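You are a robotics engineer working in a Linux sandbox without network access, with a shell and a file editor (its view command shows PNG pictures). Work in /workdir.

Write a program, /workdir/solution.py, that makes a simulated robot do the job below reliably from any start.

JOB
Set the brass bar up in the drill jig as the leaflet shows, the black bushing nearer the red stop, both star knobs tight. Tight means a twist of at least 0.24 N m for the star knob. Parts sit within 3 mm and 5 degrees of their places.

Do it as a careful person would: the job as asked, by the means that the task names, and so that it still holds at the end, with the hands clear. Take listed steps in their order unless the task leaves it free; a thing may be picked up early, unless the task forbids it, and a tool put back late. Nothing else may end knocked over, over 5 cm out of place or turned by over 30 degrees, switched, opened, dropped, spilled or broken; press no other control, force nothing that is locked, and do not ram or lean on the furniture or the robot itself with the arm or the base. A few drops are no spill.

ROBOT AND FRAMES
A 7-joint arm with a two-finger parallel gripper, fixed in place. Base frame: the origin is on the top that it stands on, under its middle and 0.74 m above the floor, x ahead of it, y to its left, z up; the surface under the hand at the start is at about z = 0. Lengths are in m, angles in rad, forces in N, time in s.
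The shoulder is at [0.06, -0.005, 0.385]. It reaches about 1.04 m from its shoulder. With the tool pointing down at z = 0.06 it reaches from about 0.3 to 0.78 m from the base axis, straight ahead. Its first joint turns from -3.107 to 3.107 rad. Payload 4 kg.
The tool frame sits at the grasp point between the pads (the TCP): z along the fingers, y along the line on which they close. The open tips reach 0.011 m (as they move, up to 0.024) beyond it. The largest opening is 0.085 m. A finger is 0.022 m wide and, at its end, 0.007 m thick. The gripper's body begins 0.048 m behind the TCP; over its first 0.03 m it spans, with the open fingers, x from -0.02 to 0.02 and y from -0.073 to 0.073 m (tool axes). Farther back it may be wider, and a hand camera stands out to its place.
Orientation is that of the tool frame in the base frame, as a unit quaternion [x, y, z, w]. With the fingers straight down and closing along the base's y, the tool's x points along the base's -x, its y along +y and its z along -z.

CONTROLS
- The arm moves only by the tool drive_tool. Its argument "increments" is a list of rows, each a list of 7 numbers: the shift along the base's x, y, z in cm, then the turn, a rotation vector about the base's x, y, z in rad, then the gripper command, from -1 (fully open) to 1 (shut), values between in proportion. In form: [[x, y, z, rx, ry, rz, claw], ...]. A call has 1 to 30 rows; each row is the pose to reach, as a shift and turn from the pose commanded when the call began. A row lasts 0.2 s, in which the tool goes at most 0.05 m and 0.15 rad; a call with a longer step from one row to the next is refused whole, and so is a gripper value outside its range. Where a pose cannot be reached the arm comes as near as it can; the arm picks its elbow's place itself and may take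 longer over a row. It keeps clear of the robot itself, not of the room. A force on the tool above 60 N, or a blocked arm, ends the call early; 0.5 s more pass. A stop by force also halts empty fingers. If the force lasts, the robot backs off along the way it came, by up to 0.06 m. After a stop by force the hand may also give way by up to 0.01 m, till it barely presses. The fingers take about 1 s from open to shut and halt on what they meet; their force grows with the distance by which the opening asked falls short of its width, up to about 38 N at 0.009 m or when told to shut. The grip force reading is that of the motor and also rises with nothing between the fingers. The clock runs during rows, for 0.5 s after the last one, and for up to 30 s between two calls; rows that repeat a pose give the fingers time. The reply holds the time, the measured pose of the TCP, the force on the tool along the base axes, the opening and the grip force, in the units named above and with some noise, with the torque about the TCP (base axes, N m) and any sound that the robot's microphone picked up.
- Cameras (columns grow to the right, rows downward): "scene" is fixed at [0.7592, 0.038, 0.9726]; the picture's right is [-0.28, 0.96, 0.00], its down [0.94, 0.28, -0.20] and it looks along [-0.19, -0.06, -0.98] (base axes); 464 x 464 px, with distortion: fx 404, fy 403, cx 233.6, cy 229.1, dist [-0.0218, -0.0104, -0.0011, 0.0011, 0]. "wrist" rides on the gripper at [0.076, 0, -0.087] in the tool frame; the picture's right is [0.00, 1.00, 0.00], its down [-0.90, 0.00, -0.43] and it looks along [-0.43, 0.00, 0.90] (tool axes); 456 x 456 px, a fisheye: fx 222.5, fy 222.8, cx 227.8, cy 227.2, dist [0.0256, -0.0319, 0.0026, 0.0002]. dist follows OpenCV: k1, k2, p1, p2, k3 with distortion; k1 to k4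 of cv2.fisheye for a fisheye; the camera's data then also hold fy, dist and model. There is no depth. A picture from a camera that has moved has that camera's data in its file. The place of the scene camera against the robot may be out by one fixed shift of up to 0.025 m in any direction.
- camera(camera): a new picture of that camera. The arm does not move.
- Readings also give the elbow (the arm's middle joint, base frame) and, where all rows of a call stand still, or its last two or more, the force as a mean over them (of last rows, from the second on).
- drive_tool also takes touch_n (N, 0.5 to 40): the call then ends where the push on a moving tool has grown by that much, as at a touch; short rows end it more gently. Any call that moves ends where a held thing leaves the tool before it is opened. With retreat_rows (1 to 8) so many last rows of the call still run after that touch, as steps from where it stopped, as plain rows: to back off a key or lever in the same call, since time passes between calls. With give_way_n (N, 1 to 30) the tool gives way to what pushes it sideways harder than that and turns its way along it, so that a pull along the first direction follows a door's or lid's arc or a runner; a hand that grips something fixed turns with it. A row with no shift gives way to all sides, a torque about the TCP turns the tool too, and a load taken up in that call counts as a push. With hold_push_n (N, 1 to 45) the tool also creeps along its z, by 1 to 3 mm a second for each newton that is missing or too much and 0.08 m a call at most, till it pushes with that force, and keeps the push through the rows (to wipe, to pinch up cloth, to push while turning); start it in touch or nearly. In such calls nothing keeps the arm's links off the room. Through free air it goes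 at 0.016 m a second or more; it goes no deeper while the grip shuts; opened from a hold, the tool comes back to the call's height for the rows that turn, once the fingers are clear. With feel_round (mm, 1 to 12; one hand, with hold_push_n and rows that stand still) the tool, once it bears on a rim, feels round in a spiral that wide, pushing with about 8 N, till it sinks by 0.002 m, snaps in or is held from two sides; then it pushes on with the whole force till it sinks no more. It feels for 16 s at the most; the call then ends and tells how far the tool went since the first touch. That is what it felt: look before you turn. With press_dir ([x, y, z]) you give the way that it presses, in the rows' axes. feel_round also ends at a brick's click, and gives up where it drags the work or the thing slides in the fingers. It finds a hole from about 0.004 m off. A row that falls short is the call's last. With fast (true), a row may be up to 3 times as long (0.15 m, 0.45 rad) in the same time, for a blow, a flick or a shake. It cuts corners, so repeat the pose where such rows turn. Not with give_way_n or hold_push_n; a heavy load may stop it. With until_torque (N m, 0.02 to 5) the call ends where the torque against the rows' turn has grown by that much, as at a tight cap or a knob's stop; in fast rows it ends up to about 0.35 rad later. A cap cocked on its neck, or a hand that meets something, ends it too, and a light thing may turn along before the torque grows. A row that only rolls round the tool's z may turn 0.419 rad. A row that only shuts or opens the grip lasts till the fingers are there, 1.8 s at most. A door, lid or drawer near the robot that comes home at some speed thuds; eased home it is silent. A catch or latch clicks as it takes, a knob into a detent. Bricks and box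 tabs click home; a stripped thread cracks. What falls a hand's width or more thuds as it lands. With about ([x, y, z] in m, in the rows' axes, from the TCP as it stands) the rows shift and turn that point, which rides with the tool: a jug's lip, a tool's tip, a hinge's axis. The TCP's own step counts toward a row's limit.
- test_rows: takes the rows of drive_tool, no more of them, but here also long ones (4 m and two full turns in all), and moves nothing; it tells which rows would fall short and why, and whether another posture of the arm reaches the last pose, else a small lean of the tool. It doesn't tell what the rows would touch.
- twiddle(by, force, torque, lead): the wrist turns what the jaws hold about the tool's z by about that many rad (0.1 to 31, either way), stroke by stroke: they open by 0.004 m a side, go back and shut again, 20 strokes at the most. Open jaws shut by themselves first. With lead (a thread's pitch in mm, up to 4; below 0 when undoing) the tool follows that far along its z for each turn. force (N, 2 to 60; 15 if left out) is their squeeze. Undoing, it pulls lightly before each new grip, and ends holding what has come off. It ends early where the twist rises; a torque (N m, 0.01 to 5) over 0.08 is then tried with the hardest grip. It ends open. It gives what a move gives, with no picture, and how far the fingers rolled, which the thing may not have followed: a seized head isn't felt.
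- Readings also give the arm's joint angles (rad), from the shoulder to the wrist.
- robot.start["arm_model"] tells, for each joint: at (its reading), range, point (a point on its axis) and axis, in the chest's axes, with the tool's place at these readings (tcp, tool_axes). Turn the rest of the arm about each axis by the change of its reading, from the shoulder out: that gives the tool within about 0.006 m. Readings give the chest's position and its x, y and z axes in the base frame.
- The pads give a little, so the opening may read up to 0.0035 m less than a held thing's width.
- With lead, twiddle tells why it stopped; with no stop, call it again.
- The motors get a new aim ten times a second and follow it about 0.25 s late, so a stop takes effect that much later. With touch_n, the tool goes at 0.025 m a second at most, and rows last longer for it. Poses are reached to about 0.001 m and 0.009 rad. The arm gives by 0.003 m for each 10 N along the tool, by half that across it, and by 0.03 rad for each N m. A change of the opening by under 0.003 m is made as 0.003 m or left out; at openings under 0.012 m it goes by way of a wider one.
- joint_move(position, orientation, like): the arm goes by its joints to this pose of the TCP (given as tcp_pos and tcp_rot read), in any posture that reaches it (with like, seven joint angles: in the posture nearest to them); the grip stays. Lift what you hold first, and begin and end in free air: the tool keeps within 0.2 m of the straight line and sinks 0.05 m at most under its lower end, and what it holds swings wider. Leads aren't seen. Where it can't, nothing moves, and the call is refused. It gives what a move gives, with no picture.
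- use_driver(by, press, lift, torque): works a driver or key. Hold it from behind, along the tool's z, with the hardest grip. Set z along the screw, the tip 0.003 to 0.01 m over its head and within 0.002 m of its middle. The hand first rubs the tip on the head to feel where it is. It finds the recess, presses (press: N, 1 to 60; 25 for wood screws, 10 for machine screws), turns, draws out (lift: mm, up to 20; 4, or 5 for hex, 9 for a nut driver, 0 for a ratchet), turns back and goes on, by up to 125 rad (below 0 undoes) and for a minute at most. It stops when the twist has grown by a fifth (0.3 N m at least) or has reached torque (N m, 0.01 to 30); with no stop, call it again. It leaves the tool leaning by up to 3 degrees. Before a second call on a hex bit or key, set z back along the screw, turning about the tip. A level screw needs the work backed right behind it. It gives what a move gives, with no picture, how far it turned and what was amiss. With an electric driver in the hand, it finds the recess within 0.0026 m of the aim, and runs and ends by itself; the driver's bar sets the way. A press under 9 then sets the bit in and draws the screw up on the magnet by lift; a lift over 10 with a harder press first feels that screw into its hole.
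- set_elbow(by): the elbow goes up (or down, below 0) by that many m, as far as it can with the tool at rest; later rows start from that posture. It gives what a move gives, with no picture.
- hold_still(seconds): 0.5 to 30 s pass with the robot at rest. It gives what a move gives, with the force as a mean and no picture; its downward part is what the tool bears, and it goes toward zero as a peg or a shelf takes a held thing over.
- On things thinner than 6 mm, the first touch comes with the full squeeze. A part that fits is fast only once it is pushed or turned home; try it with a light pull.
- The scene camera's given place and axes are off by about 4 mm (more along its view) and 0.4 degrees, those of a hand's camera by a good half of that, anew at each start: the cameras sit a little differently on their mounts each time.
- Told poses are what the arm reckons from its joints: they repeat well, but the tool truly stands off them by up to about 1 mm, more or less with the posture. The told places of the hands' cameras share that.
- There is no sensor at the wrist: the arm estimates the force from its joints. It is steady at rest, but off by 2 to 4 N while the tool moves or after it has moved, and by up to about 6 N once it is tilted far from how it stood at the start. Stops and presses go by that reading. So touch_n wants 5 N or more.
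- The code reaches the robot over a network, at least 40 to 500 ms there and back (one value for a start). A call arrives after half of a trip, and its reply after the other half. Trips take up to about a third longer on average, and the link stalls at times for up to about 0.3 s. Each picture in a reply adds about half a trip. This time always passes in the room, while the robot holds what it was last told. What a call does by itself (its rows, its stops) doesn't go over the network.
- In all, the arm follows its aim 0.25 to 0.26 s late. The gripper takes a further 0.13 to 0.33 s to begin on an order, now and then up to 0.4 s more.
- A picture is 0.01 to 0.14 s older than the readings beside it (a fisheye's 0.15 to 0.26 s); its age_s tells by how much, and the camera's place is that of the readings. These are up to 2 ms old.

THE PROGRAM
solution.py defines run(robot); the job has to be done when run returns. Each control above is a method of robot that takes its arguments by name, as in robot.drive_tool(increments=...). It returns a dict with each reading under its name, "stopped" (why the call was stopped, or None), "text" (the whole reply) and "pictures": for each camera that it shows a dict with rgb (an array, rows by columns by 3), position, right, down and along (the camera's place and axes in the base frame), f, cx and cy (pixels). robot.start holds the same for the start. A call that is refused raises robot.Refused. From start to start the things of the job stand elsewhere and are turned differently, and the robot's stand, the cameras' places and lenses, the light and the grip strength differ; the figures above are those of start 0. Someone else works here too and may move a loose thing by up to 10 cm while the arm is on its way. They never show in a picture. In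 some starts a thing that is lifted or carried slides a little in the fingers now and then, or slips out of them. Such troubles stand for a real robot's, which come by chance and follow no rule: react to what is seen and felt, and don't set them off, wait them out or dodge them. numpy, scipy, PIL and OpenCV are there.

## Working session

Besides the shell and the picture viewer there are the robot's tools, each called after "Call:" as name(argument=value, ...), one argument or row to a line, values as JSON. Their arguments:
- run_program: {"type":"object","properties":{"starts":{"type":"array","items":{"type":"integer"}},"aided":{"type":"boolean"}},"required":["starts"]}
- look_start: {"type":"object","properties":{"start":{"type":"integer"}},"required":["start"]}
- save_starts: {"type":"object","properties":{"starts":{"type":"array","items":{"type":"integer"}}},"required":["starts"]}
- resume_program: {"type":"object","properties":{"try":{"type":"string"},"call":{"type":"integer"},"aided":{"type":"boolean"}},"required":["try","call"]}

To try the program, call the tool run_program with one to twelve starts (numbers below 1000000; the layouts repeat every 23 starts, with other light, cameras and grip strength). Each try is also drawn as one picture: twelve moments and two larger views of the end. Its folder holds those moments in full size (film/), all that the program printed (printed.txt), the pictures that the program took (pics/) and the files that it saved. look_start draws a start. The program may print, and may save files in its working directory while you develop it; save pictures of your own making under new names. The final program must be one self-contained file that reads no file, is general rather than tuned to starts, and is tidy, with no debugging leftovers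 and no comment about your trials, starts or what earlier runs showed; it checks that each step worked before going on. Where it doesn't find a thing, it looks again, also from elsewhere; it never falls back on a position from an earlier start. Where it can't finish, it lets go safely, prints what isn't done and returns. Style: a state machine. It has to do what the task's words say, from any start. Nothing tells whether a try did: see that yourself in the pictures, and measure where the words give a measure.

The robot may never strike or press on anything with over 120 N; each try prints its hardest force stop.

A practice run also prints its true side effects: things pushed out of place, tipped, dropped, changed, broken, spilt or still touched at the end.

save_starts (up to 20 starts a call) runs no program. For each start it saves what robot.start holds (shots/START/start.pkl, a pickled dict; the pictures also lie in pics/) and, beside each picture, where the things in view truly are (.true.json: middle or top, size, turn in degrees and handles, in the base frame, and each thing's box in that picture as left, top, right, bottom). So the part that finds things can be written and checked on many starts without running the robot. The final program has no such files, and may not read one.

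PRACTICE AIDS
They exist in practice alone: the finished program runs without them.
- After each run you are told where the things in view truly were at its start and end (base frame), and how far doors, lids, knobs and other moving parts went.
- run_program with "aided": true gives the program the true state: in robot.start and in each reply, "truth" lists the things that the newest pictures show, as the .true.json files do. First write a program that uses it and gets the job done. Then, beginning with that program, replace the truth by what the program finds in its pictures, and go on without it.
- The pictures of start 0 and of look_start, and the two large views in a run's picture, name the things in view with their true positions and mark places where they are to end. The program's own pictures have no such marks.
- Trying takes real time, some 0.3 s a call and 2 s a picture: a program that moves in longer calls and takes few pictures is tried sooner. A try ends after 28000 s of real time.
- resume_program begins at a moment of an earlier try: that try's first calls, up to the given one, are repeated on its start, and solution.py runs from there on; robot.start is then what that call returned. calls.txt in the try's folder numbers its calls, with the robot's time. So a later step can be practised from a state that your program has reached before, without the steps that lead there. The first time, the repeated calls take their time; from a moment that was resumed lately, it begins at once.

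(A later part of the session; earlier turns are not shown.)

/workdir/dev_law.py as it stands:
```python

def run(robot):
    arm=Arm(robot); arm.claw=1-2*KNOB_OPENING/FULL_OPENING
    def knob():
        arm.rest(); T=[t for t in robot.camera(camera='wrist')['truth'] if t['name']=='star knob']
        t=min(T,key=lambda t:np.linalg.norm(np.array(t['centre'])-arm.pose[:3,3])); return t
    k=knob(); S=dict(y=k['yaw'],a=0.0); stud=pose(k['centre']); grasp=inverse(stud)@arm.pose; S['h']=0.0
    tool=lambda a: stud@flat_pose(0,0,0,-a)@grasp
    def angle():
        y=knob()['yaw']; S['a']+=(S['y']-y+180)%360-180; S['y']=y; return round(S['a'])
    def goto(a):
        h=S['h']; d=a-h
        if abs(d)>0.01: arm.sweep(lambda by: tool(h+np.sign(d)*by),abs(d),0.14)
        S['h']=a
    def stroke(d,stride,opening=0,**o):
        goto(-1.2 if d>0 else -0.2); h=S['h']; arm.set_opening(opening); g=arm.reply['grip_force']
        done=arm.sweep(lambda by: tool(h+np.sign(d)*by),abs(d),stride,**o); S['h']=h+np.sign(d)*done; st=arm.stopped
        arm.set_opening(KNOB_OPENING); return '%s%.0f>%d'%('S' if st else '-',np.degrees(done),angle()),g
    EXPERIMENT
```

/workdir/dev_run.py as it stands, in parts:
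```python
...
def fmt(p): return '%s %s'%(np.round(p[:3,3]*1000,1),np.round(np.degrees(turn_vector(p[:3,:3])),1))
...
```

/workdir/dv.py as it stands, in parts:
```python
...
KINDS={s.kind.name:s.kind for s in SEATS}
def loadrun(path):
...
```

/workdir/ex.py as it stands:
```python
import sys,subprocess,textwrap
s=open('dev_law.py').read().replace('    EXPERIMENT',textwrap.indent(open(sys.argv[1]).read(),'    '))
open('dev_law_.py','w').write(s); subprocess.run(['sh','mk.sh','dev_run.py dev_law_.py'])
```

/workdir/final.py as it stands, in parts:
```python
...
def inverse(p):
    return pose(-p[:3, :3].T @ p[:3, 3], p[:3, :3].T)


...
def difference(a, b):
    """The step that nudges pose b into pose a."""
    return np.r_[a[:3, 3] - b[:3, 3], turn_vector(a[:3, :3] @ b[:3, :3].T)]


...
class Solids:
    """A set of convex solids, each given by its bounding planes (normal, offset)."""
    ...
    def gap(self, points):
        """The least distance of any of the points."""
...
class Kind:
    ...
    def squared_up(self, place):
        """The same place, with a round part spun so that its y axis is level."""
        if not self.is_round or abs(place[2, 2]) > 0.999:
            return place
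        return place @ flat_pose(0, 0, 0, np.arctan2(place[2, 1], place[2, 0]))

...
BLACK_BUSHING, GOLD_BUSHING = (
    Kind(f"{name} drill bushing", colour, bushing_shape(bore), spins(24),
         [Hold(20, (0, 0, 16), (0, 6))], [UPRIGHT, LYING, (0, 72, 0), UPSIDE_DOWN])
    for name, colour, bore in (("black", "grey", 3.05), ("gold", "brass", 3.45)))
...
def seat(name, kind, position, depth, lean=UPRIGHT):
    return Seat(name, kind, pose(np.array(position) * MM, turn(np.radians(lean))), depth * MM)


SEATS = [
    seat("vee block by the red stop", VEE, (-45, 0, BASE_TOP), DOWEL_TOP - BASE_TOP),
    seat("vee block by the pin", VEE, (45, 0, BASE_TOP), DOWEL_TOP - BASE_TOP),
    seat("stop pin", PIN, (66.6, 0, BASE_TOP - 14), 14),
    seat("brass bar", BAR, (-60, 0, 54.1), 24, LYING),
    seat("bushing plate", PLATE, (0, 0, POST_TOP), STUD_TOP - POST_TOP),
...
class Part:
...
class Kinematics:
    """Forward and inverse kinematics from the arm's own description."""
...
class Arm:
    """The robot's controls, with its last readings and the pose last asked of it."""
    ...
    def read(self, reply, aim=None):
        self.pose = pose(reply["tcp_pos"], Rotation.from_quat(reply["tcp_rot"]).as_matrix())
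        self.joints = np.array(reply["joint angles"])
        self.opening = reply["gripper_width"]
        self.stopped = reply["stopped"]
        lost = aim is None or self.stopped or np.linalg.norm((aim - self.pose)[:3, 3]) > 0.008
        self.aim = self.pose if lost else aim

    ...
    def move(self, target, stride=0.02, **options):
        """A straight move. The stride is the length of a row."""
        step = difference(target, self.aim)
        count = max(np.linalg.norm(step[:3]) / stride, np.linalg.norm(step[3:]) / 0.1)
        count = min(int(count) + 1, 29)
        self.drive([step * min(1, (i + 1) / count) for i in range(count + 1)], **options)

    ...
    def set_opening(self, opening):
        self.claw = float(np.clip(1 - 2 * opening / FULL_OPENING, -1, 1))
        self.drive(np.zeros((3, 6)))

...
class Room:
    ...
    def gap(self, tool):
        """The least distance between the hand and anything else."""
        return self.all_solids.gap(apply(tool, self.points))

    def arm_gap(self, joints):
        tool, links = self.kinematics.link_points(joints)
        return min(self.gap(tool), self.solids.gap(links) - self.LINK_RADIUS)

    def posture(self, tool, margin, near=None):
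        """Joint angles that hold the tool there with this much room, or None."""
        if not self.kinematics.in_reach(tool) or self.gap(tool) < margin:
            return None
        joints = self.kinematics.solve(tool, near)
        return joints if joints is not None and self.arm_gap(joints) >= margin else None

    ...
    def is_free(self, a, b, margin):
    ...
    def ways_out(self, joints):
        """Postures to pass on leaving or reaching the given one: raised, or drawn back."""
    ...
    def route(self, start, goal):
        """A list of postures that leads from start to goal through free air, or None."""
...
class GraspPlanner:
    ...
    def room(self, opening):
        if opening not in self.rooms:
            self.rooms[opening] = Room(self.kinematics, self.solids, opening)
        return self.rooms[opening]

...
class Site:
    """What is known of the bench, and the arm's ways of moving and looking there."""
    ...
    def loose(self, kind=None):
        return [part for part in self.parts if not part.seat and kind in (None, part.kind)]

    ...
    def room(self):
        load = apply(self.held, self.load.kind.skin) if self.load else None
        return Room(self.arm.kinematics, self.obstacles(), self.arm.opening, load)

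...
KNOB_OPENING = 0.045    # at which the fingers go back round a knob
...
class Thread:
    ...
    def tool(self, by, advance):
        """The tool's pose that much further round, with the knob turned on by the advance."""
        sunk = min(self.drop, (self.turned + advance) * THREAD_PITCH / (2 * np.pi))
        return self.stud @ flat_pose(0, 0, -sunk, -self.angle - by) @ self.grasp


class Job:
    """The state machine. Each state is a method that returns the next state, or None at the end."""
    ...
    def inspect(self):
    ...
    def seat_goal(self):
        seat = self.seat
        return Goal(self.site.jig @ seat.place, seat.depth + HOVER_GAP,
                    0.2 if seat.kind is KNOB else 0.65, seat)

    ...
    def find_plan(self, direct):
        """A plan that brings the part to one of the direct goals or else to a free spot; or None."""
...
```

```bash
cd /workdir && sed -n 331,667p src/60_job.py; cat dv.py dev_run.py lg.sh mk.sh
```

```text
    def plan_grasp(self):
        self.plan, self.misses = self.find_plan([self.seat_goal()]), 0
        if self.plan:
            return self.pick
        print(f"There is no room to take the {self.part.kind.name}.")
        self.setbacks += 2
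        return self.make_room if self.setbacks <= MOST_SETBACKS else self.give_up

    def make_room(self):
        """Sets a close neighbour aside. Failing that, drags the part, or takes stock anew."""
        site, part = self.site, self.part
        if not all(other.is_real for other in site.parts):
            site.parts = [other for other in site.parts if other.is_real]
            return self.plan_grasp
        skin = apply(part.place, part.kind.skin)
        for other in sorted(site.loose(), key=lambda other: other.body.gap(skin)):
            if other is not part and other.kind is not PIN and other.body.gap(skin) < FINGER_ROOM:
                self.part = other
                self.plan = self.find_plan([])
                if self.plan:
                    return self.pick
        self.part, self.drags = part, self.drags + 1
        return self.drag if self.drags % 3 else self.survey

    def plan_leaving(self):
        """Finds a new way to leave the part, as it now sits in the hand."""
        site, plan = self.site, self.plan
        planner = GraspPlanner(self.arm.kinematics, site.obstacles())
        plan.grip = Grip(inverse(site.held), plan.grip.width)
        direct = [self.seat_goal()] if plan.goal.seat and self.misses < 2 else []
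        for goals in (direct, *self.staging_goals()):
            found = [(planner.leaving(self.part.kind, plan.grip, goal, wrist_roll(self.arm.pose)), goal)
                     for goal in goals]
            found = [(leaving, goal) for leaving, goal in found if leaving]
            if found:
                plan.leaving, plan.goal = min(found, key=lambda entry: entry[0].cost)
                return self.carry
        raise Trouble(f"found no way to put the {self.part.kind.name} down")

    # ------------------------------------------------------------ taking and carrying

    def drag(self):
        """Presses the shut fingers on a part that is hemmed in, and draws it into the open."""
        arm, site, part = self.arm, self.site, self.part
        arm.set_opening(0)
        room, things = Room(arm.kinematics, site.obstacles(part), 0), site.things(part)
        skin = apply(part.place, part.kind.skin)
        height = part.body.tops(part.middle + 0.005 * circle(4)).max()
        top = np.array((*part.middle[:2], height + fingertip(0)))
        ways = sorted(DRAG * circle(24), key=lambda way: -things.gap(skin + way))
        for way, side in product(ways[:5], (1, -1)):
            tool = hand_pose(top - 2 * MM * unit(way), -EZ, side * way)
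            if (min(room.gap(tool), room.gap(shifted(tool, way))) > LEAST_GAP
                    and site.travel(shifted(tool, 0.025 * EZ), site.room(), 0)):
                arm.move(shifted(tool, -0.003 * EZ), stride=0.0015, touch_n=TOUCH)
                log("drag", way * 1000, difference(arm.pose, tool) * 1000, arm.force, str(arm.stopped)[:30])
                if arm.stopped:
                    arm.move(shifted(arm.aim, -1.5 * MM * EZ))
                arm.move(shifted(arm.aim, way), stride=0.003, touch_n=20)
                log("dragged", difference(arm.pose, tool) * 1000, arm.force, str(arm.stopped)[:30])
                arm.move(shifted(arm.aim, 0.04 * EZ), stride=0.004)
                part.place = shifted(part.place, way / 2)
                return self.inspect
        return self.survey

    def pick(self):
        arm, site, part, taking = self.arm, self.site, self.part, self.plan.taking
        arm.set_opening(taking.opening)
        if not site.travel(taking.hover, site.room(), 0, taking.joints):
            raise Trouble(f"found no way to the {part.kind.name}")
        grasp = inverse(part.place) @ taking.tool
        self.confirm_place(part)
        arm.move(part.place @ grasp, touch_n=TOUCH)
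        log("at grasp", difference(arm.pose, part.place @ grasp) * 1000, str(arm.stopped)[:30], arm.force)
        if np.linalg.norm((arm.pose - part.place @ grasp)[:3, 3]) > 0.003:
            arm.move(taking.hover)
            raise Trouble(f"the fingers met something on the way to the {part.kind.name}")
        self.grasped = inverse(arm.pose) @ part.place
        arm.set_opening(0)
        log("closed", arm.opening, arm.reply["grip_force"], arm.force)
        if abs(arm.opening - self.plan.grip.width) > 0.0035:
            if arm.opening < 0.003:
                self.forget(part, part.middle)
                site.mirages.append(part)
            arm.set_opening(taking.opening)
            arm.move(taking.hover)
            raise Trouble(f"the fingers did not close on the {part.kind.name}")
        site.load, site.held, part.certain = part, self.grasped, part.kind is PIN
        if part.kind is KNOB and self.is_home(part.place, THREAD_LENGTH):
            self.seated_tool = shifted(arm.aim, (self.plan.goal.place - part.place)[2, 3] * EZ)
            return self.start_thread
        return self.lift

    def confirm_place(self, part):
        """A last look from above. Where that shows too little, a second inspection has to do."""
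        place, share = fit(part.kind.shape, part.place, [self.site.look()], self.site.screens(part),
                           firmness([0.003, 0.003, 0.0001, 0.001, 0.001, 0.02]))
        log("hover", difference(place, part.place) * 1000, round(share, 2))
        if share > LEAST_SHARE and part.kind.offset(place, part.place)[0] < 0.004:
            part.place = part.kind.nearest_twin(place, part.place)
        elif self.unseen_at is None or np.linalg.norm(self.unseen_at - part.middle) > 0.003:
            self.unseen_at = part.middle
            raise Trouble(f"the {part.kind.name} is not seen where it was")

    def lift(self):
        arm, taking = self.arm, self.plan.taking
        arm.move(shifted(arm.aim, 0.02 * EZ), stride=0.005, touch_n=25)
        log("lift", arm.opening, arm.force, arm.stopped)
        self.site.check_move()
        arm.move(shifted(arm.aim, 0.6 * (taking.hover - taking.tool)[:3, 3]))
        self.site.check_move()
        return self.carry

    def is_holding(self):
        return self.arm.claw > 0.9 and self.arm.opening > self.plan.grip.width - 0.005

    def look_at_load(self):
        """A new view, by which the held part's pose is brought up to date; it may have slid."""
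        site, kind, view = self.site, self.part.kind, self.site.look()
        if not self.is_holding():
            raise Trouble(f"the {kind.name} has slipped out")
        tool = self.arm.pose
        start, down = tool @ self.grasped, unit(tool[:3, 1] * tool[2, 1] - EZ)
        prior = firmness([0.0003, 0.001, 0.0002, 0.004, 0.003, 0.004], tool[:3, :3])
        place, share = fit(kind.shape, start, [view], prior=prior)
        slides = search(kind.shape, [shifted(start, by * down) for by in SLIDES],
                        np.outer((-0.5 * MM, 0.5 * MM), down), [view])
        slid, slid_share = best_fit(kind.shape, slides[:3], [view], prior=prior)
        if slid_share > max(2 * share, LEAST_SHARE):
            log("slid", difference(slid, start) * 1000, round(share, 2), round(slid_share, 2))
            place = slid
            self.grasped = inverse(tool) @ slid
        site.held = inverse(tool) @ kind.nearest_twin(place, start)
        log("held", difference(site.held, self.grasped) * 1000, round(share, 2), self.arm.opening, off(Part(kind, place)))
        return view

    def carry(self):
        site, leaving = self.site, self.plan.leaving
        room = site.room()
        if not any(site.travel(shifted(leaving.hover, rise * EZ), room, 0, leaving.joints)
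                   for rise in (0.022, 0.01, 0)):
            self.misses += 1
            raise Trouble(f"found no way to carry the {self.part.kind.name}")
        return self.align if self.plan.goal.seat else self.set_down

    def set_down(self):
        arm, site, plan = self.arm, self.site, self.plan
        self.look_at_load()
        tool = self.part.kind.nearest_twin(plan.goal.place, arm.pose @ site.held) @ inverse(site.held)
        arm.move(shifted(tool, 0.015 * EZ), touch_n=TOUCH)
        if not arm.stopped:
            arm.move(shifted(tool, -0.003 * EZ), stride=0.0015, touch_n=TOUCH)
        log("set down", difference(arm.pose, tool) * 1000, arm.force, str(arm.stopped)[:30])
        if not self.is_holding() or arm.pose[2, 3] - tool[2, 3] > 0.025:
            raise Trouble(f"the {self.part.kind.name} did not get down to the bench")
        self.let_go()
        self.setbacks += 1
        return self.inspect if self.setbacks <= MOST_SETBACKS else self.give_up

    def let_go(self):
        arm, site = self.arm, self.site
        if site.load:
            site.load.place = arm.pose @ site.held
        arm.set_opening(self.plan.leaving.opening if site.load else KNOB_OPENING)
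        site.load = self.thread = None
        arm.move(shifted(arm.aim, 0.045 * EZ), stride=0.008)

    # ------------------------------------------------------------ putting in

    def align(self):
        """Brings the part over its seat, with both in the same picture."""
        arm, site, seat = self.arm, self.site, self.seat
        for _ in range(5):
            if not site.refit_jig([self.look_at_load()]):
                self.watch_jig()
                self.setbacks += 1
                return self.plan_leaving
            home = seat.kind.nearest_twin(site.jig @ seat.place, arm.pose @ site.held)
            self.seated_tool = home @ inverse(site.held)
            hover = shifted(self.seated_tool, (seat.depth + HOVER_GAP) * EZ)
            step = difference(hover, arm.pose)
            log("step", step * 1000)
            if np.linalg.norm(step[:3]) < 2 * MM and np.linalg.norm(step[3:]) < 0.02:
                return self.insert
            arm.move(hover, touch_n=TOUCH)
            if arm.stopped:
                break
        self.misses += 1
        raise Trouble(f"the {seat.kind.name} does not come to rest over its seat")

    def insert(self):
        """Lowers the part till it bears. If that is on a rim, tries again a little to the side."""
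        arm, seat = self.arm, self.seat
        slack = 1.8 * MM + (THREAD_LENGTH + MM) * (seat.kind is KNOB)
        level = hand_pose((0, 0, 0), -EZ, np.cross(arm.pose[:3, 1], -EZ))
        for aside in apply(level, PROBES):
            tool = shifted(self.seated_tool, aside)
            arm.move(shifted(tool, (seat.depth + 0.006) * EZ), touch_n=TOUCH)
            for force in (TOUCH, 2 * TOUCH):
                arm.move(shifted(tool, -0.003 * force / TOUCH * EZ), stride=0.0015, touch_n=force)
                log("down", (aside * 1000).round(1), difference(arm.pose, tool) * 1000, arm.force, str(arm.stopped)[:20], arm.opening)
                if not self.is_holding():
                    raise Trouble(f"the {seat.kind.name} has slipped out")
                short = arm.pose[2, 3] - tool[2, 3]
                if short < slack:
                    self.seated_tool = tool
                    return self.start_thread if seat.kind is KNOB else self.release
                if short > min(seat.depth - 2.5 * MM, 8.5 * MM):
                    break
            else:       # it has entered its seat, but has slid in the fingers or sticks
                self.let_go()
                self.setbacks += 1
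                return self.inspect
            arm.move(shifted(arm.aim, 0.009 * EZ))
        self.misses += 1
        raise Trouble(f"the {seat.kind.name} does not go into its seat")

    def release(self):
        self.let_go()
        return self.check_seat

    def check_seat(self):
        """Makes sure from two sides that the part sits in its seat, and does not just lie on it."""
        site, part, views = self.site, self.part, self.watch_jig()
        finder, home = site.finder(views, part), site.jig @ self.seat.place
        start = pose(home[:3, 3], part.place[:3, :3]) if part.kind is KNOB else home
        seated = finder.refine(part.kind, start, views, SEATED)
        cocked = finder.cocked_near(part.kind, start, views)
        log("seated", round(seated.share, 2), round(cocked.share, 2), off(seated))
        if seated.share < max(LEAST_SHARE, 0.7 * cocked.share) or not self.is_home(seated.place):
            part.place = cocked.place
            raise Trouble(f"the {part.kind.name} is not seen in its seat")
        part.place, part.seat = seated.place if part.kind is KNOB else home, self.seat
        site.remember("jig", views)
        print(f"The {self.seat.name} is in place.")
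        return self.choose

    # ------------------------------------------------------------ screwing a knob down

    def start_thread(self):
        """Finds how far the hand can go round the stud, and makes a first stroke without letting go."""
        arm, site = self.arm, self.site
        self.part.place, site.load = arm.aim @ site.held, None
        self.thread = thread = Thread(self.part.place, arm.aim, arm.pose[2, 3] - self.seated_tool[2, 3])
        room = Room(arm.kinematics, site.obstacles(self.part), KNOB_OPENING)
        behind = room.free_turn(lambda angle: thread.tool(-angle, np.inf), arm.joints)
        thread.end = room.free_turn(lambda angle: thread.tool(angle, np.inf), arm.joints)
        thread.stroke = max((angle for angle in STROKES if angle <= behind + thread.end), default=0)
        log("window", round(behind, 1), round(thread.end, 1), round(thread.drop * 1000, 1))
        if not thread.stroke:
            raise Trouble("there is no room to turn the star knob")
        self.turn_knob(thread.end, 0.14)
        return self.run_down

    def run_down(self):
        if self.thread.turned > MOST_TURN:
            raise Trouble("the star knob does not come tight")
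        held_back = self.stroke(self.thread.stroke, self.plan.grip.width - 0.004, 0.14)
        return self.draw_tight if held_back else self.run_down

    def draw_tight(self):
        """It is tight when, twice running, it withstands the full grip or the set twist."""
        tight = all(self.stroke(STROKES[0], 0, 0.03) for _ in range(2))
        return self.release if tight else self.run_down

    def stroke(self, angle, opening, stride):
        """Takes a new grip and turns; True if the knob held back."""
        arm, thread = self.arm, self.thread
        back = thread.angle + angle - thread.end
        if back > 0:
            thread.angle -= arm.sweep(lambda by: thread.tool(-by, 0), back, 0.14)
            self.site.check_move()
        arm.set_opening(opening)
        if abs(arm.opening - self.plan.grip.width) > 0.0035:
            raise Trouble("the star knob is not between the fingers")
        return self.turn_knob(angle, stride)

    def turn_knob(self, angle, stride):
        """Turns, lets go and looks; True if the twist rose or the knob stayed behind the fingers."""
        arm, site, thread, knob = self.arm, self.site, self.thread, self.part
        before = thread.tool(0, 0)
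        done = arm.sweep(lambda by: thread.tool(by, by), angle, stride, until_torque=TIGHT)
        twist_rose = arm.stopped is not None
        thread.angle, thread.turned = thread.angle + done, thread.turned + done
        arm.set_opening(KNOB_OPENING)
        followed = thread.tool(0, 0) @ inverse(before) @ knob.place
        view, screens = site.look(), site.screens(knob)
        prior = firmness([0.001, 0.001, 0.0001, 0.002, 0.002, 0.2])
        starts = search(KNOB.shape, followed @ spins(72)[:12], grid(0.002, 0.001), [view], screens)
        knob.place, _ = best_fit(KNOB.shape, starts[:4], [view], screens, prior)
        lag = KNOB.offset(knob.place, followed)[1]
        log("stroke", round(done, 2), round(thread.turned, 1), "lag", round(np.degrees(lag)), twist_rose, "yaw", round(np.degrees(np.arctan2(knob.place[1, 0], knob.place[0, 0])) % 60), [t["yaw"] % 60 for t in TRUTH[0] if t["name"] == "star knob" and np.linalg.norm(t["centre"] - knob.middle) < 0.01], off(knob))
        return twist_rose or lag > SIXTH / 4

    # ------------------------------------------------------------ setbacks and endings

    def recover(self):
        arm, site = self.arm, self.site
        if site.mat is None or site.unknown:
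            site.jig, site.furniture, site.unknown = None, NO_SOLIDS, 0.28
            return self.find_jig
        if self.thread:
            self.let_go()
        if site.load and not self.is_holding():
            part, site.load = site.load, None
            last_place = apply(arm.pose @ site.held, part.kind.middle)
            if np.linalg.norm((last_place - part.middle)[:2]) > 0.02:
                part.certain = True
                self.forget(part, last_place)
        if site.room().gap(arm.pose) < 0.02 or arm.stopped:
            arm.move(shifted(arm.aim, 0.03 * EZ), stride=0.008, touch_n=25)
        return self.plan_leaving if site.load else self.choose

    def give_up(self):
        """Lowers what is in the hand till it bears, lets go, and draws the hand away."""
        arm, site = self.arm, self.site
        if site.load:
            arm.move(shifted(arm.aim, -(arm.pose @ site.held)[2, 3] * EZ - 0.02 * EZ), touch_n=TOUCH)
        if site.load or self.thread:
            self.let_go()
        arm.move(shifted(arm.aim, 0.06 * EZ), touch_n=25)

    def finish(self):
        """Draws the hand away and takes a last look at every part."""
        site = self.site
        views = self.watch_jig()
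        for part in site.seated():
            self.seat = part.seat
            place, _ = fit(part.kind.shape, part.place, views, site.screens(part), SEATED)
            if not self.is_home(place):
                print(f"The {part.seat.name} seems to have shifted.")
        self.arm.move(shifted(self.arm.aim, 0.05 * EZ))


def run(robot):
    Job(robot).run()
import time,glob,pickle,sys,os,json
for f in sorted(glob.glob('/workdir/src/[0-9]*.py')): exec(compile(open(f).read(),f,'exec'))
np.set_printoptions(precision=2,suppress=True,linewidth=170)
def mkview(e,corr=np.eye(4)): return View(e['pic'],corr,hand_solids(e.get('opening',0.085)).at(e['tool']))
def draw(v,items,zoom=True,size=400,half=None,label='',gamma=0.65):
    pts=[v.project(v.outline(s,p,o)[0]) for s,p,o in items]; allp=np.vstack(pts) if pts else np.zeros((0,2))
    if zoom and len(allp):
        lo,hi=allp.min(0),allp.max(0); m=(lo+hi)/2; h=half or (hi-lo).max()/2+8
    else: m=np.array([228,228.]); h=228
    k=size/2/h; M=np.array([[k,0,size/2-k*m[0]],[0,k,size/2-k*m[1]]])
    im=cv2.warpAffine(np.clip(v.image[:,:,::-1],0,255).astype(np.float32),M,(size,size),flags=cv2.INTER_CUBIC); im=(255*(np.clip(im,0,255)/255.)**gamma).astype(np.uint8)
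    cols=[(0,255,0),(255,0,255),(0,255,255),(255,255,0),(0,0,255)]
    for i,p in enumerate(pts):
        for u in p@M[:,:2].T+M[:,2]:
            x,y=int(round(u[0])),int(round(u[1]))
            if 0<=x<size-1 and 0<=y<size-1: im[y:y+2,x:x+2]=cols[i%5]
    cv2.putText(im,label,(3,14),0,0.45,(0,255,255),1); return im
def sheet(ims,cols,out):
    ims=list(ims)
    while len(ims)%cols: ims.append(ims[0]*0)
    cv2.imwrite(out,np.vstack([np.hstack(ims[i:i+cols]) for i in range(0,len(ims),cols)]))
def fmt(p): return '%s %s'%(np.round(p[:3,3]*1000,1),np.round(np.degrees(turn_vector(p[:3,:3])),1))
KINDS={s.kind.name:s.kind for s in SEATS}
def loadrun(path):
    d=pickle.load(open(path+'/data.pkl','rb')) if os.path.exists(path+'/data.pkl') else dict(views=[],lines=open(path+'/log.txt').read().splitlines()); V=[]
    if os.path.exists(path+'/views.pkl'):
        f=open(path+'/views.pkl','rb')
        while f.peek(1):
            e=pickle.load(f)
            if 'more' in e: d['views'][-1].update(e)
            else: d['views'].append(e)
    for e in d['views']:
        v=View.__new__(View); v.__dict__.update(e); v.image=v.image.astype(np.float32); v.hand=Solids(v.hand); V.append(v)
    d['views']=V; return d


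import pickle, time, traceback, resource
np.set_printoptions(precision=1, suppress=True, linewidth=200, legacy='1.25')
def fmt(p): return '%s %s'%(np.round(p[:3,3]*1000,1),np.round(np.degrees(turn_vector(p[:3,:3])),1))
REC=dict(views=[],calls=[],lines=[]); CLOCK=[0]; TRUTH=[[]]; STATE=['']
def log(*a):
    if a[0]=='--': STATE[0]=a[1]; return
    REC['lines'].append('%d|%.0f %s: '%(len(REC['calls']),CLOCK[0],STATE[0])+' '.join(str(x) for x in a))
    with open('log.txt','a') as f: f.write(REC['lines'][-1]+'\n')
def dump(x):
    with open('views.pkl','ab') as f: pickle.dump(x,f)
def off(p):
    T=[t for t in TRUTH[0] if t['name']==p.kind.name and 'centre' in t]
    if not T: return '?'
    t=min(T,key=lambda t:np.linalg.norm(t['centre']-p.middle)); return 'T%s/%s'%(np.round((p.middle-t['centre'])*1000,1),t['tilt'])
class Proxy:
    def __init__(s,r): s.r=r; s.start=r.start; s.Refused=r.Refused; s.all={}; s.note(r.start)
    def note(s,r):
        CLOCK[0]=r.get('time',CLOCK[0])
        if r.get('truth'):
            s.last=r['truth']; names={t['name'] for t in r['truth']}
            keep=[t for t in TRUTH[0] if 'centre' in t and (t['name'] not in names or (t['name'] in('vee block','star knob') and sum(u['name']==t['name'] for u in r['truth'])<2 and all(np.linalg.norm(np.subtract(u['centre'],t['centre']))>0.02 for u in r['truth'] if u['name']==t['name'])))]
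            TRUTH[0]=r['truth']+keep
    def __getattr__(s,n):
        def f(**k):
            r=getattr(s.r,n)(**k); s.note(r); REC['calls'].append((n,k,{a:b for a,b in r.items() if a not in('pictures','truth')})); return r
        return f
_read=Arm.read
def read(self,reply,aim=None):
    _read(self,reply,aim); self.reply=reply; self.force=np.array(reply.get("mean force", reply["wrist_force"]))
Arm.read=read
_look=Site.look
def look(self):
    v=_look(self); v.state=STATE[0]; v.call=len(REC['calls']); v.tool=self.arm.pose; v.opening=self.arm.opening; v.truth=getattr(self.robot,'last',None)
    v.jig=self.jig; v.board=self.board; v.held=self.held if self.load else None; v.load=self.load and self.load.kind.name; v.mat=self.mat; v.furniture=self.furniture.solids
    v.parts=[(p.kind.name,p.place,p.seat and SEATS.index(p.seat)) if p.seat else (p.kind.name,p.place,None) for p in self.parts]
    e=dict(v.__dict__); e['image']=np.clip(v.image+0.5,0,255).astype(np.uint8); e['hand']=v.hand.solids; dump(e); return v
Site.look=look
_rv=RepeatedView.__init__
def rv(self,view,earlier,gone,come):
    dump(dict(more=1,earlier_call=earlier.call,stale_solids=(gone+come).solids)); _rv(self,view,earlier,gone,come)
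RepeatedView.__init__=rv
def run(robot):
    t=time.process_time()
    try: job=Job(Proxy(robot)); job.run(); log('END', [s.name for s in job.empty_seats()], 'cpu', round(time.process_time()-t), 'MB', resource.getrusage(0).ru_maxrss//1024)
    except Exception: log(traceback.format_exc())
    REC['start']={k:v for k,v in robot.start.items() if k!='pictures'}
    pickle.dump(REC,open('data.pkl','wb')); print(REC['lines'][-1][-300:])
# lg.sh RUN lo hi
awk -F'|' -v a=$2 -v b=$3 '$1>=a && $1<=b' runs/$1/log.txt | grep -v "stroke\|: jig \|align: step\|found \[\]\|home?\|at grasp\|lift: lift" | cut -c1-${4:-190}
cd /workdir && cat src/[0-9]*.py ${1:-dev_run.py} > solution.py && python -c "import solution" && wc -l solution.py
```

Call:
resume_program(
  try="029_start197",
  call=516,
  aided=true,
)

```text
start 197: the program ran to its end; ended at 1585 s after 301 calls; force stops 0; side effects: none; picture: runs/030_start197/film.png
truly, at the start (base frame, m): vee block middle [0.051, -0.235, 0.015], turned 175.0 degrees; vee block middle [0.119, -0.437, 0.019], turned -70.0 degrees; stop pin middle [0.675, -0.26, 0.034], turned 0.0 degrees; brass bar middle [0.2, -0.204, 0.016], turned -100.0 degrees; bushing plate middle [0.472, -0.386, 0.011], turned 161.0 degrees; black drill bushing middle [0.618, -0.29, 0.017], turned -13.0 degrees; gold drill bushing middle [0.606, -0.548, 0.011], turned 44.0 degrees; star knob middle [0.546, -0.535, 0.013], turned -48.0 degrees; star knob middle [0.56, -0.341, 0.019], turned -162.0 degrees; jig base middle [0.28, -0.343, 0.045], turned 0.0 degrees; jig kit board middle [0.41, -0.3, 0.011], turned 0.0 degrees; drill jig leaflet middle [0.436, -0.023, 0.133], turned -1.0 degrees
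truly, at the end (base frame, m): vee block middle [0.235, -0.342, 0.041], turned -1.0 degrees; vee block middle [0.325, -0.343, 0.041], turned -1.0 degrees; stop pin middle [0.346, -0.343, 0.04], turned -106.0 degrees; brass bar middle [0.28, -0.343, 0.054], turned -1.0 degrees; bushing plate middle [0.28, -0.342, 0.07], turned -1.0 degrees; black drill bushing middle [0.265, -0.342, 0.076], turned -28.0 degrees; gold drill bushing middle [0.295, -0.343, 0.076], turned -60.0 degrees; star knob middle [0.28, -0.305, 0.088], turned -11.0 degrees; star knob middle [0.56, -0.341, 0.019], turned -163.0 degrees; jig base middle [0.28, -0.343, 0.045], turned -1.0 degrees; jig kit board middle [0.41, -0.3, 0.011], turned 0.0 degrees; drill jig leaflet middle [0.436, -0.023, 0.133], turned -1.0 degrees
truly, parts that move: mower starter handle slides from 0 (shut) to 450 (open) mm: -0 at the start, -0 to -0 on the way, -0 at the end
loosen ('-52>-51', 38.9)
0.12:S22>-29 0.12:S7>-22 0.18:S15>-7 0.18:S7>-1 0.24:S5>5 0.24:S1>5 0.30:S1>6 0.30:S0>6 0.36:S1>7 0.36:S0>7 0.45:S1>7 0.45:S11>14 0.55:S6>14 0.55:-30>17 0.70:S11>17 0.70:S12>18
loosen ('-51>-15', 38.6)
0.12:S0>-14 0.12:S0>-14 0.18:S0>-14 0.18:S1>-14 0.24:S1>-13 0.24:S3>-10 0.30:S0>-10 0.30:S5>-5 0.36:S1>-4 0.36:S1>-3 0.45:S1>-2 0.45:S1>-1 0.55:S8>6 0.55:S7>11 0.70:S11>14 0.70:S11>15
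loosen ('-48>-12', 38.5)
0.12:S0>-12 0.12:S1>-12 0.18:S1>-12 0.18:S0>-11 0.24:S0>-11 0.24:S1>-11 0.30:S5>-6 0.30:S1>-5 0.36:S12>6 0.36:S1>7 0.45:S2>8 0.45:S1>8 0.55:S1>8 0.55:S1>8 0.70:S2>8 0.70:-30>17
loosen ('-50>-13', 38.6)
```

```bash
cd /workdir && cat > e2.txt <<'EOF'
print('grasp',fmt(grasp))
def tw(by,**o):
    goto(-0.6); before=arm.aim
    r=robot.twiddle(by=by,**o); arm.read(r); arm.set_opening(KNOB_OPENING)
    st=difference(arm.pose,before); S['h']+=-st[5]; arm.move(tool(S['h']))
    t=r['text']; keep=[l for l in t.splitlines() if not l.startswith(('time','tcp','wrist','ft_','grip','joint','elbow','chest','tru'))]
    return angle(), str(r['stopped'])[:150], ' '.join(keep)[:330]
print('own',stroke(0.52,0.03),stroke(0.52,0.03),stroke(0.52,0.01))
print('tw60',tw(0.6,force=60,torque=1.0,lead=1.25))
print('tw60',tw(0.6,force=60,torque=0.5))
for T in (0.15,0.24,0.3,0.4):
    while S['a']>-35: stroke(-0.5,0.05)
    print(T,'from',round(S['a']),tw(1.6,force=15,torque=T,lead=1.25))
EOF
python ex.py e2.txt
```

```text
2335 solution.py
```

Call:
resume_program(
  try="029_start175",
  call=566,
  aided=true,
)

```text
start 175: the program crashed; ended at 1057 s after 5 calls; force stops 1, the hardest at 60 N; side effects: none; picture: runs/031_start175/film.png
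truly, at the start (base frame, m): vee block middle [0.096, -0.311, 0.018], turned -11.0 degrees; vee block middle [0.066, -0.152, 0.015], turned 42.0 degrees; stop pin middle [0.675, -0.16, 0.034], turned 0.0 degrees; brass bar middle [0.564, -0.045, 0.01], turned -159.0 degrees; bushing plate middle [0.439, -0.455, 0.005], turned -29.0 degrees; black drill bushing middle [0.547, -0.277, 0.017], turned -122.0 degrees; gold drill bushing middle [0.614, -0.378, 0.011], turned -74.0 degrees; star knob middle [0.643, -0.258, 0.019], turned -103.0 degrees; star knob middle [0.552, -0.379, 0.013], turned -81.0 degrees; jig kit board middle [0.41, -0.2, 0.011], turned 0.0 degrees; drill jig leaflet middle [0.363, 0.109, 0.133], turned 0.0 degrees; jig base middle [0.28, -0.243, 0.045], turned 0.0 degrees
truly, at the end (base frame, m): vee block middle [0.235, -0.244, 0.041], turned 0.0 degrees; vee block middle [0.325, -0.243, 0.041], turned -180.0 degrees; stop pin middle [0.346, -0.243, 0.04], turned -149.0 degrees; brass bar middle [0.28, -0.243, 0.054], turned -180.0 degrees; bushing plate middle [0.281, -0.243, 0.07], turned -180.0 degrees; black drill bushing middle [0.262, -0.261, 0.085], turned 115.0 degrees; gold drill bushing middle [0.296, -0.243, 0.076], turned 34.0 degrees; star knob middle [0.643, -0.258, 0.019], turned -103.0 degrees; star knob middle [0.552, -0.378, 0.013], turned -86.0 degrees; jig base middle [0.28, -0.243, 0.045], turned 0.0 degrees; jig kit board middle [0.41, -0.2, 0.011], turned 0.0 degrees; drill jig leaflet middle [0.363, 0.109, 0.133], turned 0.0 degrees
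truly, parts that move: mower starter handle slides from 0 (shut) to 450 (open) mm: -0 at the start, -0 to -0 on the way, -0 at the end
grasp [-272.9  172.6   90.3] [ 55.1 171.4   1.1]
Traceback (most recent call last):
  File "solution.py", line 2329, in run
    print('own',stroke(0.52,0.03),stroke(0.52,0.03),stroke(0.52,0.01))
                ~~~~~~^^^^^^^^^^^
  File "solution.py", line 2320, in stroke
    done=arm.sweep(lambda by: tool(h+np.sign(d)*by),abs(d),stride,**o); S['h']=h+np.sign(d)*done; st=arm.stopped
  File "solution.py", line 1123, in sweep
    self.drive([difference(path(by), self.aim) for by in angles], **options)
    ~~~~~~~~~~^^^^^^^^^^^^^^^^^^^^^^^^^^^^^^^^^^^^^^^^^^^^^^^^^^^^^^^^^^^^^^
  File "solution.py", line 1110, in drive
    reply = self.robot.drive_tool(increments=np.array(rows).tolist(), **options)
Refused: row 1 steps farther than a row can; nothing moved
```

```bash
cd /workdir && export OMP_NUM_THREADS=1 OPENBLAS_NUM_THREADS=1 && sh lg.sh 029_start205 255 330 200 | head -50; grep -h "closed" runs/029_start*/log.txt | awk '{print FILENAME, $0}' | head -0; for r in runs/029_start* runs/027_* runs/026_*; do echo $r $(grep "closed" $r/log.txt | head -1 | awk '{print $5}') slips $(grep -c "slipped\|slid" $r/log.txt); done
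```

```text
256|563 check_seat: seated 0.47 0.48 T[-0.5  0.   0.8]/0
256|563 choose: == gold bushing
262|578 inspect: inspect gold drill bushing [444.7  20.8  10.7] [-0.7 89.9  0.7] 0.39 0.38 T[-0.8 -0.3 -0.1]/90
262|578 plan_grasp: plan 0.2 [228.   31.9  15.9] [-100.9   41.8  100.7] open 0.038 tilts [10. 10.] grip [15.8  0.  14.8] [  0. -80.   0.]
267|591 pick: hover [-0.2 -0.5 -0.  -0.   0.  -6.8] 0.42
269|597 pick: closed 0.0195 23.5 [-0.3  0.5 -3.4]
274|609 set_down: held [-0.3  0.4 -0.1  0.  -0.3  0.1] 0.16 0.0195 T[0.6 0.5 0.5]/90
276|616 set_down: set down [-0.4  0.3  0.5 -0.  -1.4  0. ] [2.6 2.4 1. ] stopped in row 12: the force o
285|629 inspect: inspect gold drill bushing [226.3  33.   16. ] [-100.6   42.2  100.4] 0.37 0.41 T[-1.  -0.3 -0.4]/90
285|629 plan_grasp: plan 2.62 direct open 0.038 tilts [65.  25.1] grip [ 1.8  0.  39.6] [  -0. -155.   -0.]
286|634 pick: TROUBLE found no way to the gold drill bushing 
293|644 inspect: inspect gold drill bushing [226.7  33.2  16. ] [-100.8   41.9  100.6] 0.37 0.41 T[-0.9 -0.1 -0.4]/90
293|644 plan_grasp: plan 2.55 direct open 0.038 tilts [65.  25.1] grip [ 1.8  0.  39.6] [  -0. -155.   -0.]
294|648 pick: TROUBLE found no way to the gold drill bushing 
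301|658 inspect: inspect gold drill bushing [226.6  33.   16. ] [-35.4 -84.9 -35.5] 0.37 0.41 T[-0.9 -0.2 -0.4]/90
301|658 plan_grasp: plan 2.49 direct open 0.038 tilts [65.  25.1] grip [ 1.8  0.  39.6] [  -0. -155.   -0.]
302|663 pick: TROUBLE found no way to the gold drill bushing 
309|673 inspect: inspect gold drill bushing [226.5  33.   16. ] [-35.1 -85.  -35.2] 0.37 0.41 T[-0.9 -0.3 -0.4]/90
309|673 plan_grasp: plan 2.63 direct open 0.038 tilts [65.  25.1] grip [ 1.8  0.  39.6] [  -0. -155.   -0.]
310|677 pick: TROUBLE found no way to the gold drill bushing 
317|687 inspect: inspect gold drill bushing [226.8  33.2  16. ] [-100.9   41.7  100.7] 0.39 0.43 T[-0.9  0.  -0.4]/90
317|687 plan_grasp: plan 2.53 direct open 0.038 tilts [65.  25.1] grip [ 1.8  0.  39.6] [  -0. -155.   -0.]
318|692 pick: TROUBLE found no way to the gold drill bushing 
325|702 inspect: inspect gold drill bushing [226.5  33.1  16. ] [-100.9   41.8  100.7] 0.35 0.39 T[-1.  -0.2 -0.4]/90
325|702 plan_grasp: plan 2.53 direct open 0.038 tilts [65.  25.1] grip [ 1.8  0.  39.6] [  -0. -155.   -0.]
326|706 pick: TROUBLE found no way to the gold drill bushing 
runs/029_start157 20.9 slips 0
runs/029_start160 22.0 slips 0
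runs/029_start175 21.2 slips 1
runs/029_start194 31.8 slips 1
runs/029_start195 28.9 slips 0
runs/029_start196 34.6 slips 0
runs/029_start197 38.8 slips 1
runs/029_start200 23.6 slips 2
runs/029_start204 31.7 slips 1
runs/029_start205 24.0 slips 0
runs/027_start156 22.9 slips 0
runs/027_start175 20.9 slips 1
runs/027_start177 37.8 slips 0
runs/026_start152 28.2 slips 1
runs/026_start153 30.5 slips 0
runs/026_start154 32.1 slips 1
runs/026_start155 25.4 slips 0
runs/026_start156 22.9 slips 0
runs/026_start157 20.5 slips 0
runs/026_start158 25.5 slips 1
runs/026_start159 30.4 slips 0
runs/026_start160 21.9 slips 0
runs/026_start174 41.8 slips 0
```

```bash
cd /workdir && export OMP_NUM_THREADS=1 OPENBLAS_NUM_THREADS=1 && cat > g1.py <<'EOF'
from dv import *
class R:
    Refused=Exception
def rebuild(run,call):
    d=loadrun('runs/'+run); V=[v for v in d['views'] if v.call<=call]; v=V[-1]
    site=Site.__new__(Site); site.arm=Arm.__new__(Arm); site.arm.kinematics=Kinematics(d['start'])
    site.arm.read(d['calls'][call-1][2]); site.jig,site.board,site.furniture,site.unknown=v.jig,v.board,Solids(v.furniture),0
    site.parts=[Part(KINDS[n],p,seat=None if s is None else SEATS[s],certain=True) for n,p,s in v.parts]; site.load=site.held=None
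    if v.load:
        site.held=v.held; site.load=min([p for p in site.parts if p.kind.name==v.load and not p.seat],key=lambda p:0)
    job=Job.__new__(Job); job.site,job.arm,job.setbacks,job.misses=site,site.arm,1,0
    return d,site,job
def log(*a): print(*a)
import builtins; builtins.log=log
if __name__=='__main__':
    d,site,job=rebuild('029_start205',293)
    for p in site.parts: print(p.kind.name,fmt(inverse(site.board)@p.place),p.seat and p.seat.name)
    job.part=[p for p in site.loose() if p.kind is GOLD_BUSHING][0]; job.seat=SEATS[6]
    job.part.place=GOLD_BUSHING.squared_up(job.part.place)
    plan=job.find_plan([job.seat_goal()]); t=plan.taking; site.arm.opening=t.opening; room=site.room()
    print('hover',fmt(t.hover),t.joints,'gap',room.arm_gap(t.joints),room.gap(t.hover),'from',site.arm.joints, room.arm_gap(site.arm.joints))
    print(room.posture(t.hover,0,t.joints), room.route(site.arm.joints,t.joints))
    for w in room.ways_out(t.joints):
        if w: print(w[0],round(room.arm_gap(w[0]),4),room.is_free(t.joints,w[0],0.7*room.arm_gap(t.joints)-0.001), room.is_free(site.arm.joints,w[0],0.02))
    print(d['calls'][293][:2],d['calls'][294][:2])
EOF
python g1.py
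```

```text
Traceback (most recent call last):
  File "/workdir/g1.py", line 16, in <module>
    d,site,job=rebuild('029_start205',293)
               ~~~~~~~^^^^^^^^^^^^^^^^^^^^
  File "/workdir/g1.py", line 7, in rebuild
    site.arm.read(d['calls'][call-1][2]); site.jig,site.board,site.furniture,site.unknown=v.jig,v.board,Solids(v.furniture),0
    ~~~~~~~~~~~~~^^^^^^^^^^^^^^^^^^^^^^^
  File "/workdir/src/40_arm.py", line 148, in read
    self.pose = pose(reply["tcp_pos"], Rotation.from_quat(reply["tcp_rot"]).as_matrix())
                     ~~~~~^^^^^^^^^^^
KeyError: 'tcp_pos'
```

```bash
cd /workdir && export OMP_NUM_THREADS=1 OPENBLAS_NUM_THREADS=1 && sed -i "s/site.arm.read(d\['calls'\]\[call-1\]\[2\])/site.arm.read([c[2] for c in d['calls'][:call] if 'tcp_pos' in c[2]][-1])/" g1.py && python g1.py
```

```text
stop pin [66.6  0.5 12.1] [-0.   0.   0.1] stop pin
bushing plate [ 0.   0.5 65.1] [-0.   0.   0.1] bushing plate
brass bar [-60.    0.4  54.3] [-0. 90.  0.] brass bar
gold drill bushing [226.3  33.   16. ] [-35.6 -84.9 -35.6] None
star knob [317.2 -47.1   6. ] [-0.  -0.1  1. ] None
star knob [387.2 -81.1   6. ] [  0.   -0.1 -31.2] None
vee block [-45.    0.5  26.2] [-0.   0.   0.1] vee block by the red stop
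vee block [45.   0.5 26.1] [-0.   0.   0.1] vee block by the pin
black drill bushing [-15.    0.5  65.2] [-0.   0.   0.1] black bushing
plan 2.62 direct open 0.038 tilts [65.   25.14] grip [ 1.8  0.  39.6] [  -0. -155.   -0.]
hover [499.  139.2  49.7] [151.6  -0.7  96.6] [ 0.83  1.5   0.1   2.37 -0.67 -1.61 -0.57] gap 0.003598549726853209 0.020551814030567543 from [ 0.15  0.9   0.    1.73  0.    0.52 -0.15] 0.03253264084659435
[ 0.83  1.5   0.1   2.37 -0.67 -1.61 -0.57] None
[ 0.81  1.41  0.09  2.43 -0.66 -1.61 -0.54] 0.0186 True False
[ 0.87  1.51  0.05  2.44 -0.74 -1.67 -0.62] -0.0063 False False
('drive_tool', {'increments': [[0.0, 0.0, 0.0, 0.0, 0.0, 0.0, 0.10588235294117654], [0.0, 0.0, 0.0, 0.0, 0.0, 0.0, 0.10588235294117654], [0.0, 0.0, 0.0, 0.0, 0.0, 0.0, 0.10588235294117654]]}) ('drive_tool', {'increments': [[0.0, 0.0, 0.0, 0.0, 0.0, 0.0, -1.0], [0.0, 0.0, 0.0, 0.0, 0.0, 0.0, -1.0], [0.0, 0.0, 0.0, 0.0, 0.0, 0.0, -1.0]]})
```

```bash
cd /workdir && export OMP_NUM_THREADS=1 OPENBLAS_NUM_THREADS=1 && grep -h "TROUBLE" runs/029_start*/log.txt runs/026_start*/log.txt runs/027_start*/log.txt | cut -d: -f2- | sort | uniq -c | sort -rn; grep -n "no way" runs/029_start194/log.txt; cat runs/028_start19[0-3]/printed.txt | grep -v "is in place"
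```

```text
     12  TROUBLE found no way to the gold drill bushing 
     11  TROUBLE a move was stopped: the held thing left the tool; the commanded pose is now the measured one 
      4  TROUBLE a move was stopped: the held thing left the tool; the commanded pose is now the measured one
      4  TROUBLE a move was stopped: stopped in row 3: the held thing left the tool; the commanded pose is now the measured one 
      3  TROUBLE injected trouble on the thread 
      3  TROUBLE a move was stopped: stopped in row 6: the held thing left the tool; the commanded pose is now the measured one
      2  TROUBLE the vee block does not come to rest over its seat
      2  TROUBLE the stop pin does not go into its seat 
      2  TROUBLE the bushing plate is not where it seemed to be
      2  TROUBLE found no way to carry the brass bar 
      1  TROUBLE the vee block is not seen where it was 
      1  TROUBLE the stop pin is not seen where it was 
      1  TROUBLE the stop pin is not seen where it was
      1  TROUBLE the star knob is not where it seemed to be
      1  TROUBLE the brass bar is not where it seemed to be
      1  TROUBLE a move was stopped: stopped in row 3: the held thing left the tool; the commanded pose is now the measured one
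79:180|348 carry: TROUBLE found no way to carry the brass bar 
80:181|351 carry: TROUBLE found no way to carry the brass bar 
carry: a move was stopped: the held thing left the tool; the commanded pose is now the measured one
lift: a move was stopped: stopped in row 5: the held thing left the tool; the commanded pose is now the measured one
carry: a move was stopped: the held thing left the tool; the commanded pose is now the measured one
carry: a move was stopped: the held thing left the tool; the commanded pose is now the measured one
inspect: the bushing plate is not where it seemed to be
carry: a move was stopped: the held thing left the tool; the commanded pose is now the measured one
inspect: the star knob is not where it seemed to be
There is no room to take the star knob.
carry: a move was stopped: the held thing left the tool; the commanded pose is now the measured one
carry: a move was stopped: the held thing left the tool; the commanded pose is now the measured one
carry: found no way to carry the star knob
lift: a move was stopped: stopped in row 3: the held thing left the tool; the commanded pose is now the measured one
carry: a move was stopped: the held thing left the tool; the commanded pose is now the measured one
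```

```bash
cd /workdir && L=$(grep "no way" runs/029_start194/log.txt | head -1 | cut -d'|' -f1); sh lg.sh 029_start194 $((L-14)) $((L+45)) 200
```

```text
171|323 inspect: inspect brass bar [-73.  193.8  10.4] [-121.7   11.1  121.8] 0.6 0.69 T[-0.7  0.9 -0.2]/24
171|323 plan_grasp: plan 1.35 direct open 0.038 tilts [25. 25.] grip [-54.4   0.   -5.8] [ 0. 65.  0.]
176|340 pick: hover [ 0.3 -0.1 -0.  -0.  -0.  -0.9] 0.52
178|345 pick: closed 0.0201 31.9 [-0.1 -0.5  0.3]
180|348 carry: TROUBLE found no way to carry the brass bar 
181|351 carry: TROUBLE found no way to carry the brass bar 
186|364 set_down: held [ 0.  -0.6 -0.   0.2 -0.  -0.5] 0.11 0.0195 T[ 0.1 -0.8  0.5]/41
188|370 set_down: set down [-0.5  0.5  0.8 -0.9 -3.   3.6] [ 0.5 -0.8  1.5] stopped in row 13: the force o
197|384 inspect: inspect brass bar [  42.8 -240.7    9.8] [-100.9   41.6  101. ] 0.56 0.6 T[-0.4  0.5 -0.2]/18
197|384 plan_grasp: plan 0.96 direct open 0.038 tilts [0.  0.1] grip [60.   0.  17.6] [ -0. -90.  -0.]
201|405 pick: hover [-0.3 -0.1 -0.  -0.1 -0.1  0.7] 0.44
203|410 pick: closed 0.0195 32.1 [-0.8 -0.5  0.3]
209|418 align: held [-0.1  0.5 -0.   0.   0.3  0.8] 0.42 0.0195 T[-0.6  0.1  0.1]/19
212|422 align: held [ 0.1  0.6 -0.   0.   0.2  1.5] 0.4 0.0195 T[-0.3  0.4  0.7]/19
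214|429 insert: down [0. 0. 0.] [ 0.   0.1  0.7 -0.   0.4  3.5] [-0.5 -0.2 -1.7] stopped in row 24: t 0.0195
223|442 check_seat: seated 0.48 0.48 T[-0.3 -0.5 -0.2]/18
223|442 choose: == bushing plate
```

```bash
cd /workdir && export OMP_NUM_THREADS=1 OPENBLAS_NUM_THREADS=1 && cat ed1.py && python - <<'EOF'
from ed1 import *
import inspect
print(inspect.signature(sub))
EOF
```

```text
import re
def sub(f,a,b,n=1):
    s=open(f).read(); assert s.count(a)>=1,(f,a); assert n!=1 or s.count(a)==1,(f,a,s.count(a)); open(f,'w').write(s.replace(a,b))
def between(f,a,b,new):
    s=open(f).read(); i=s.index(a); j=s.index(b,i); open(f,'w').write(s[:i]+new+s[j:])
(f, a, b, n=1)
```

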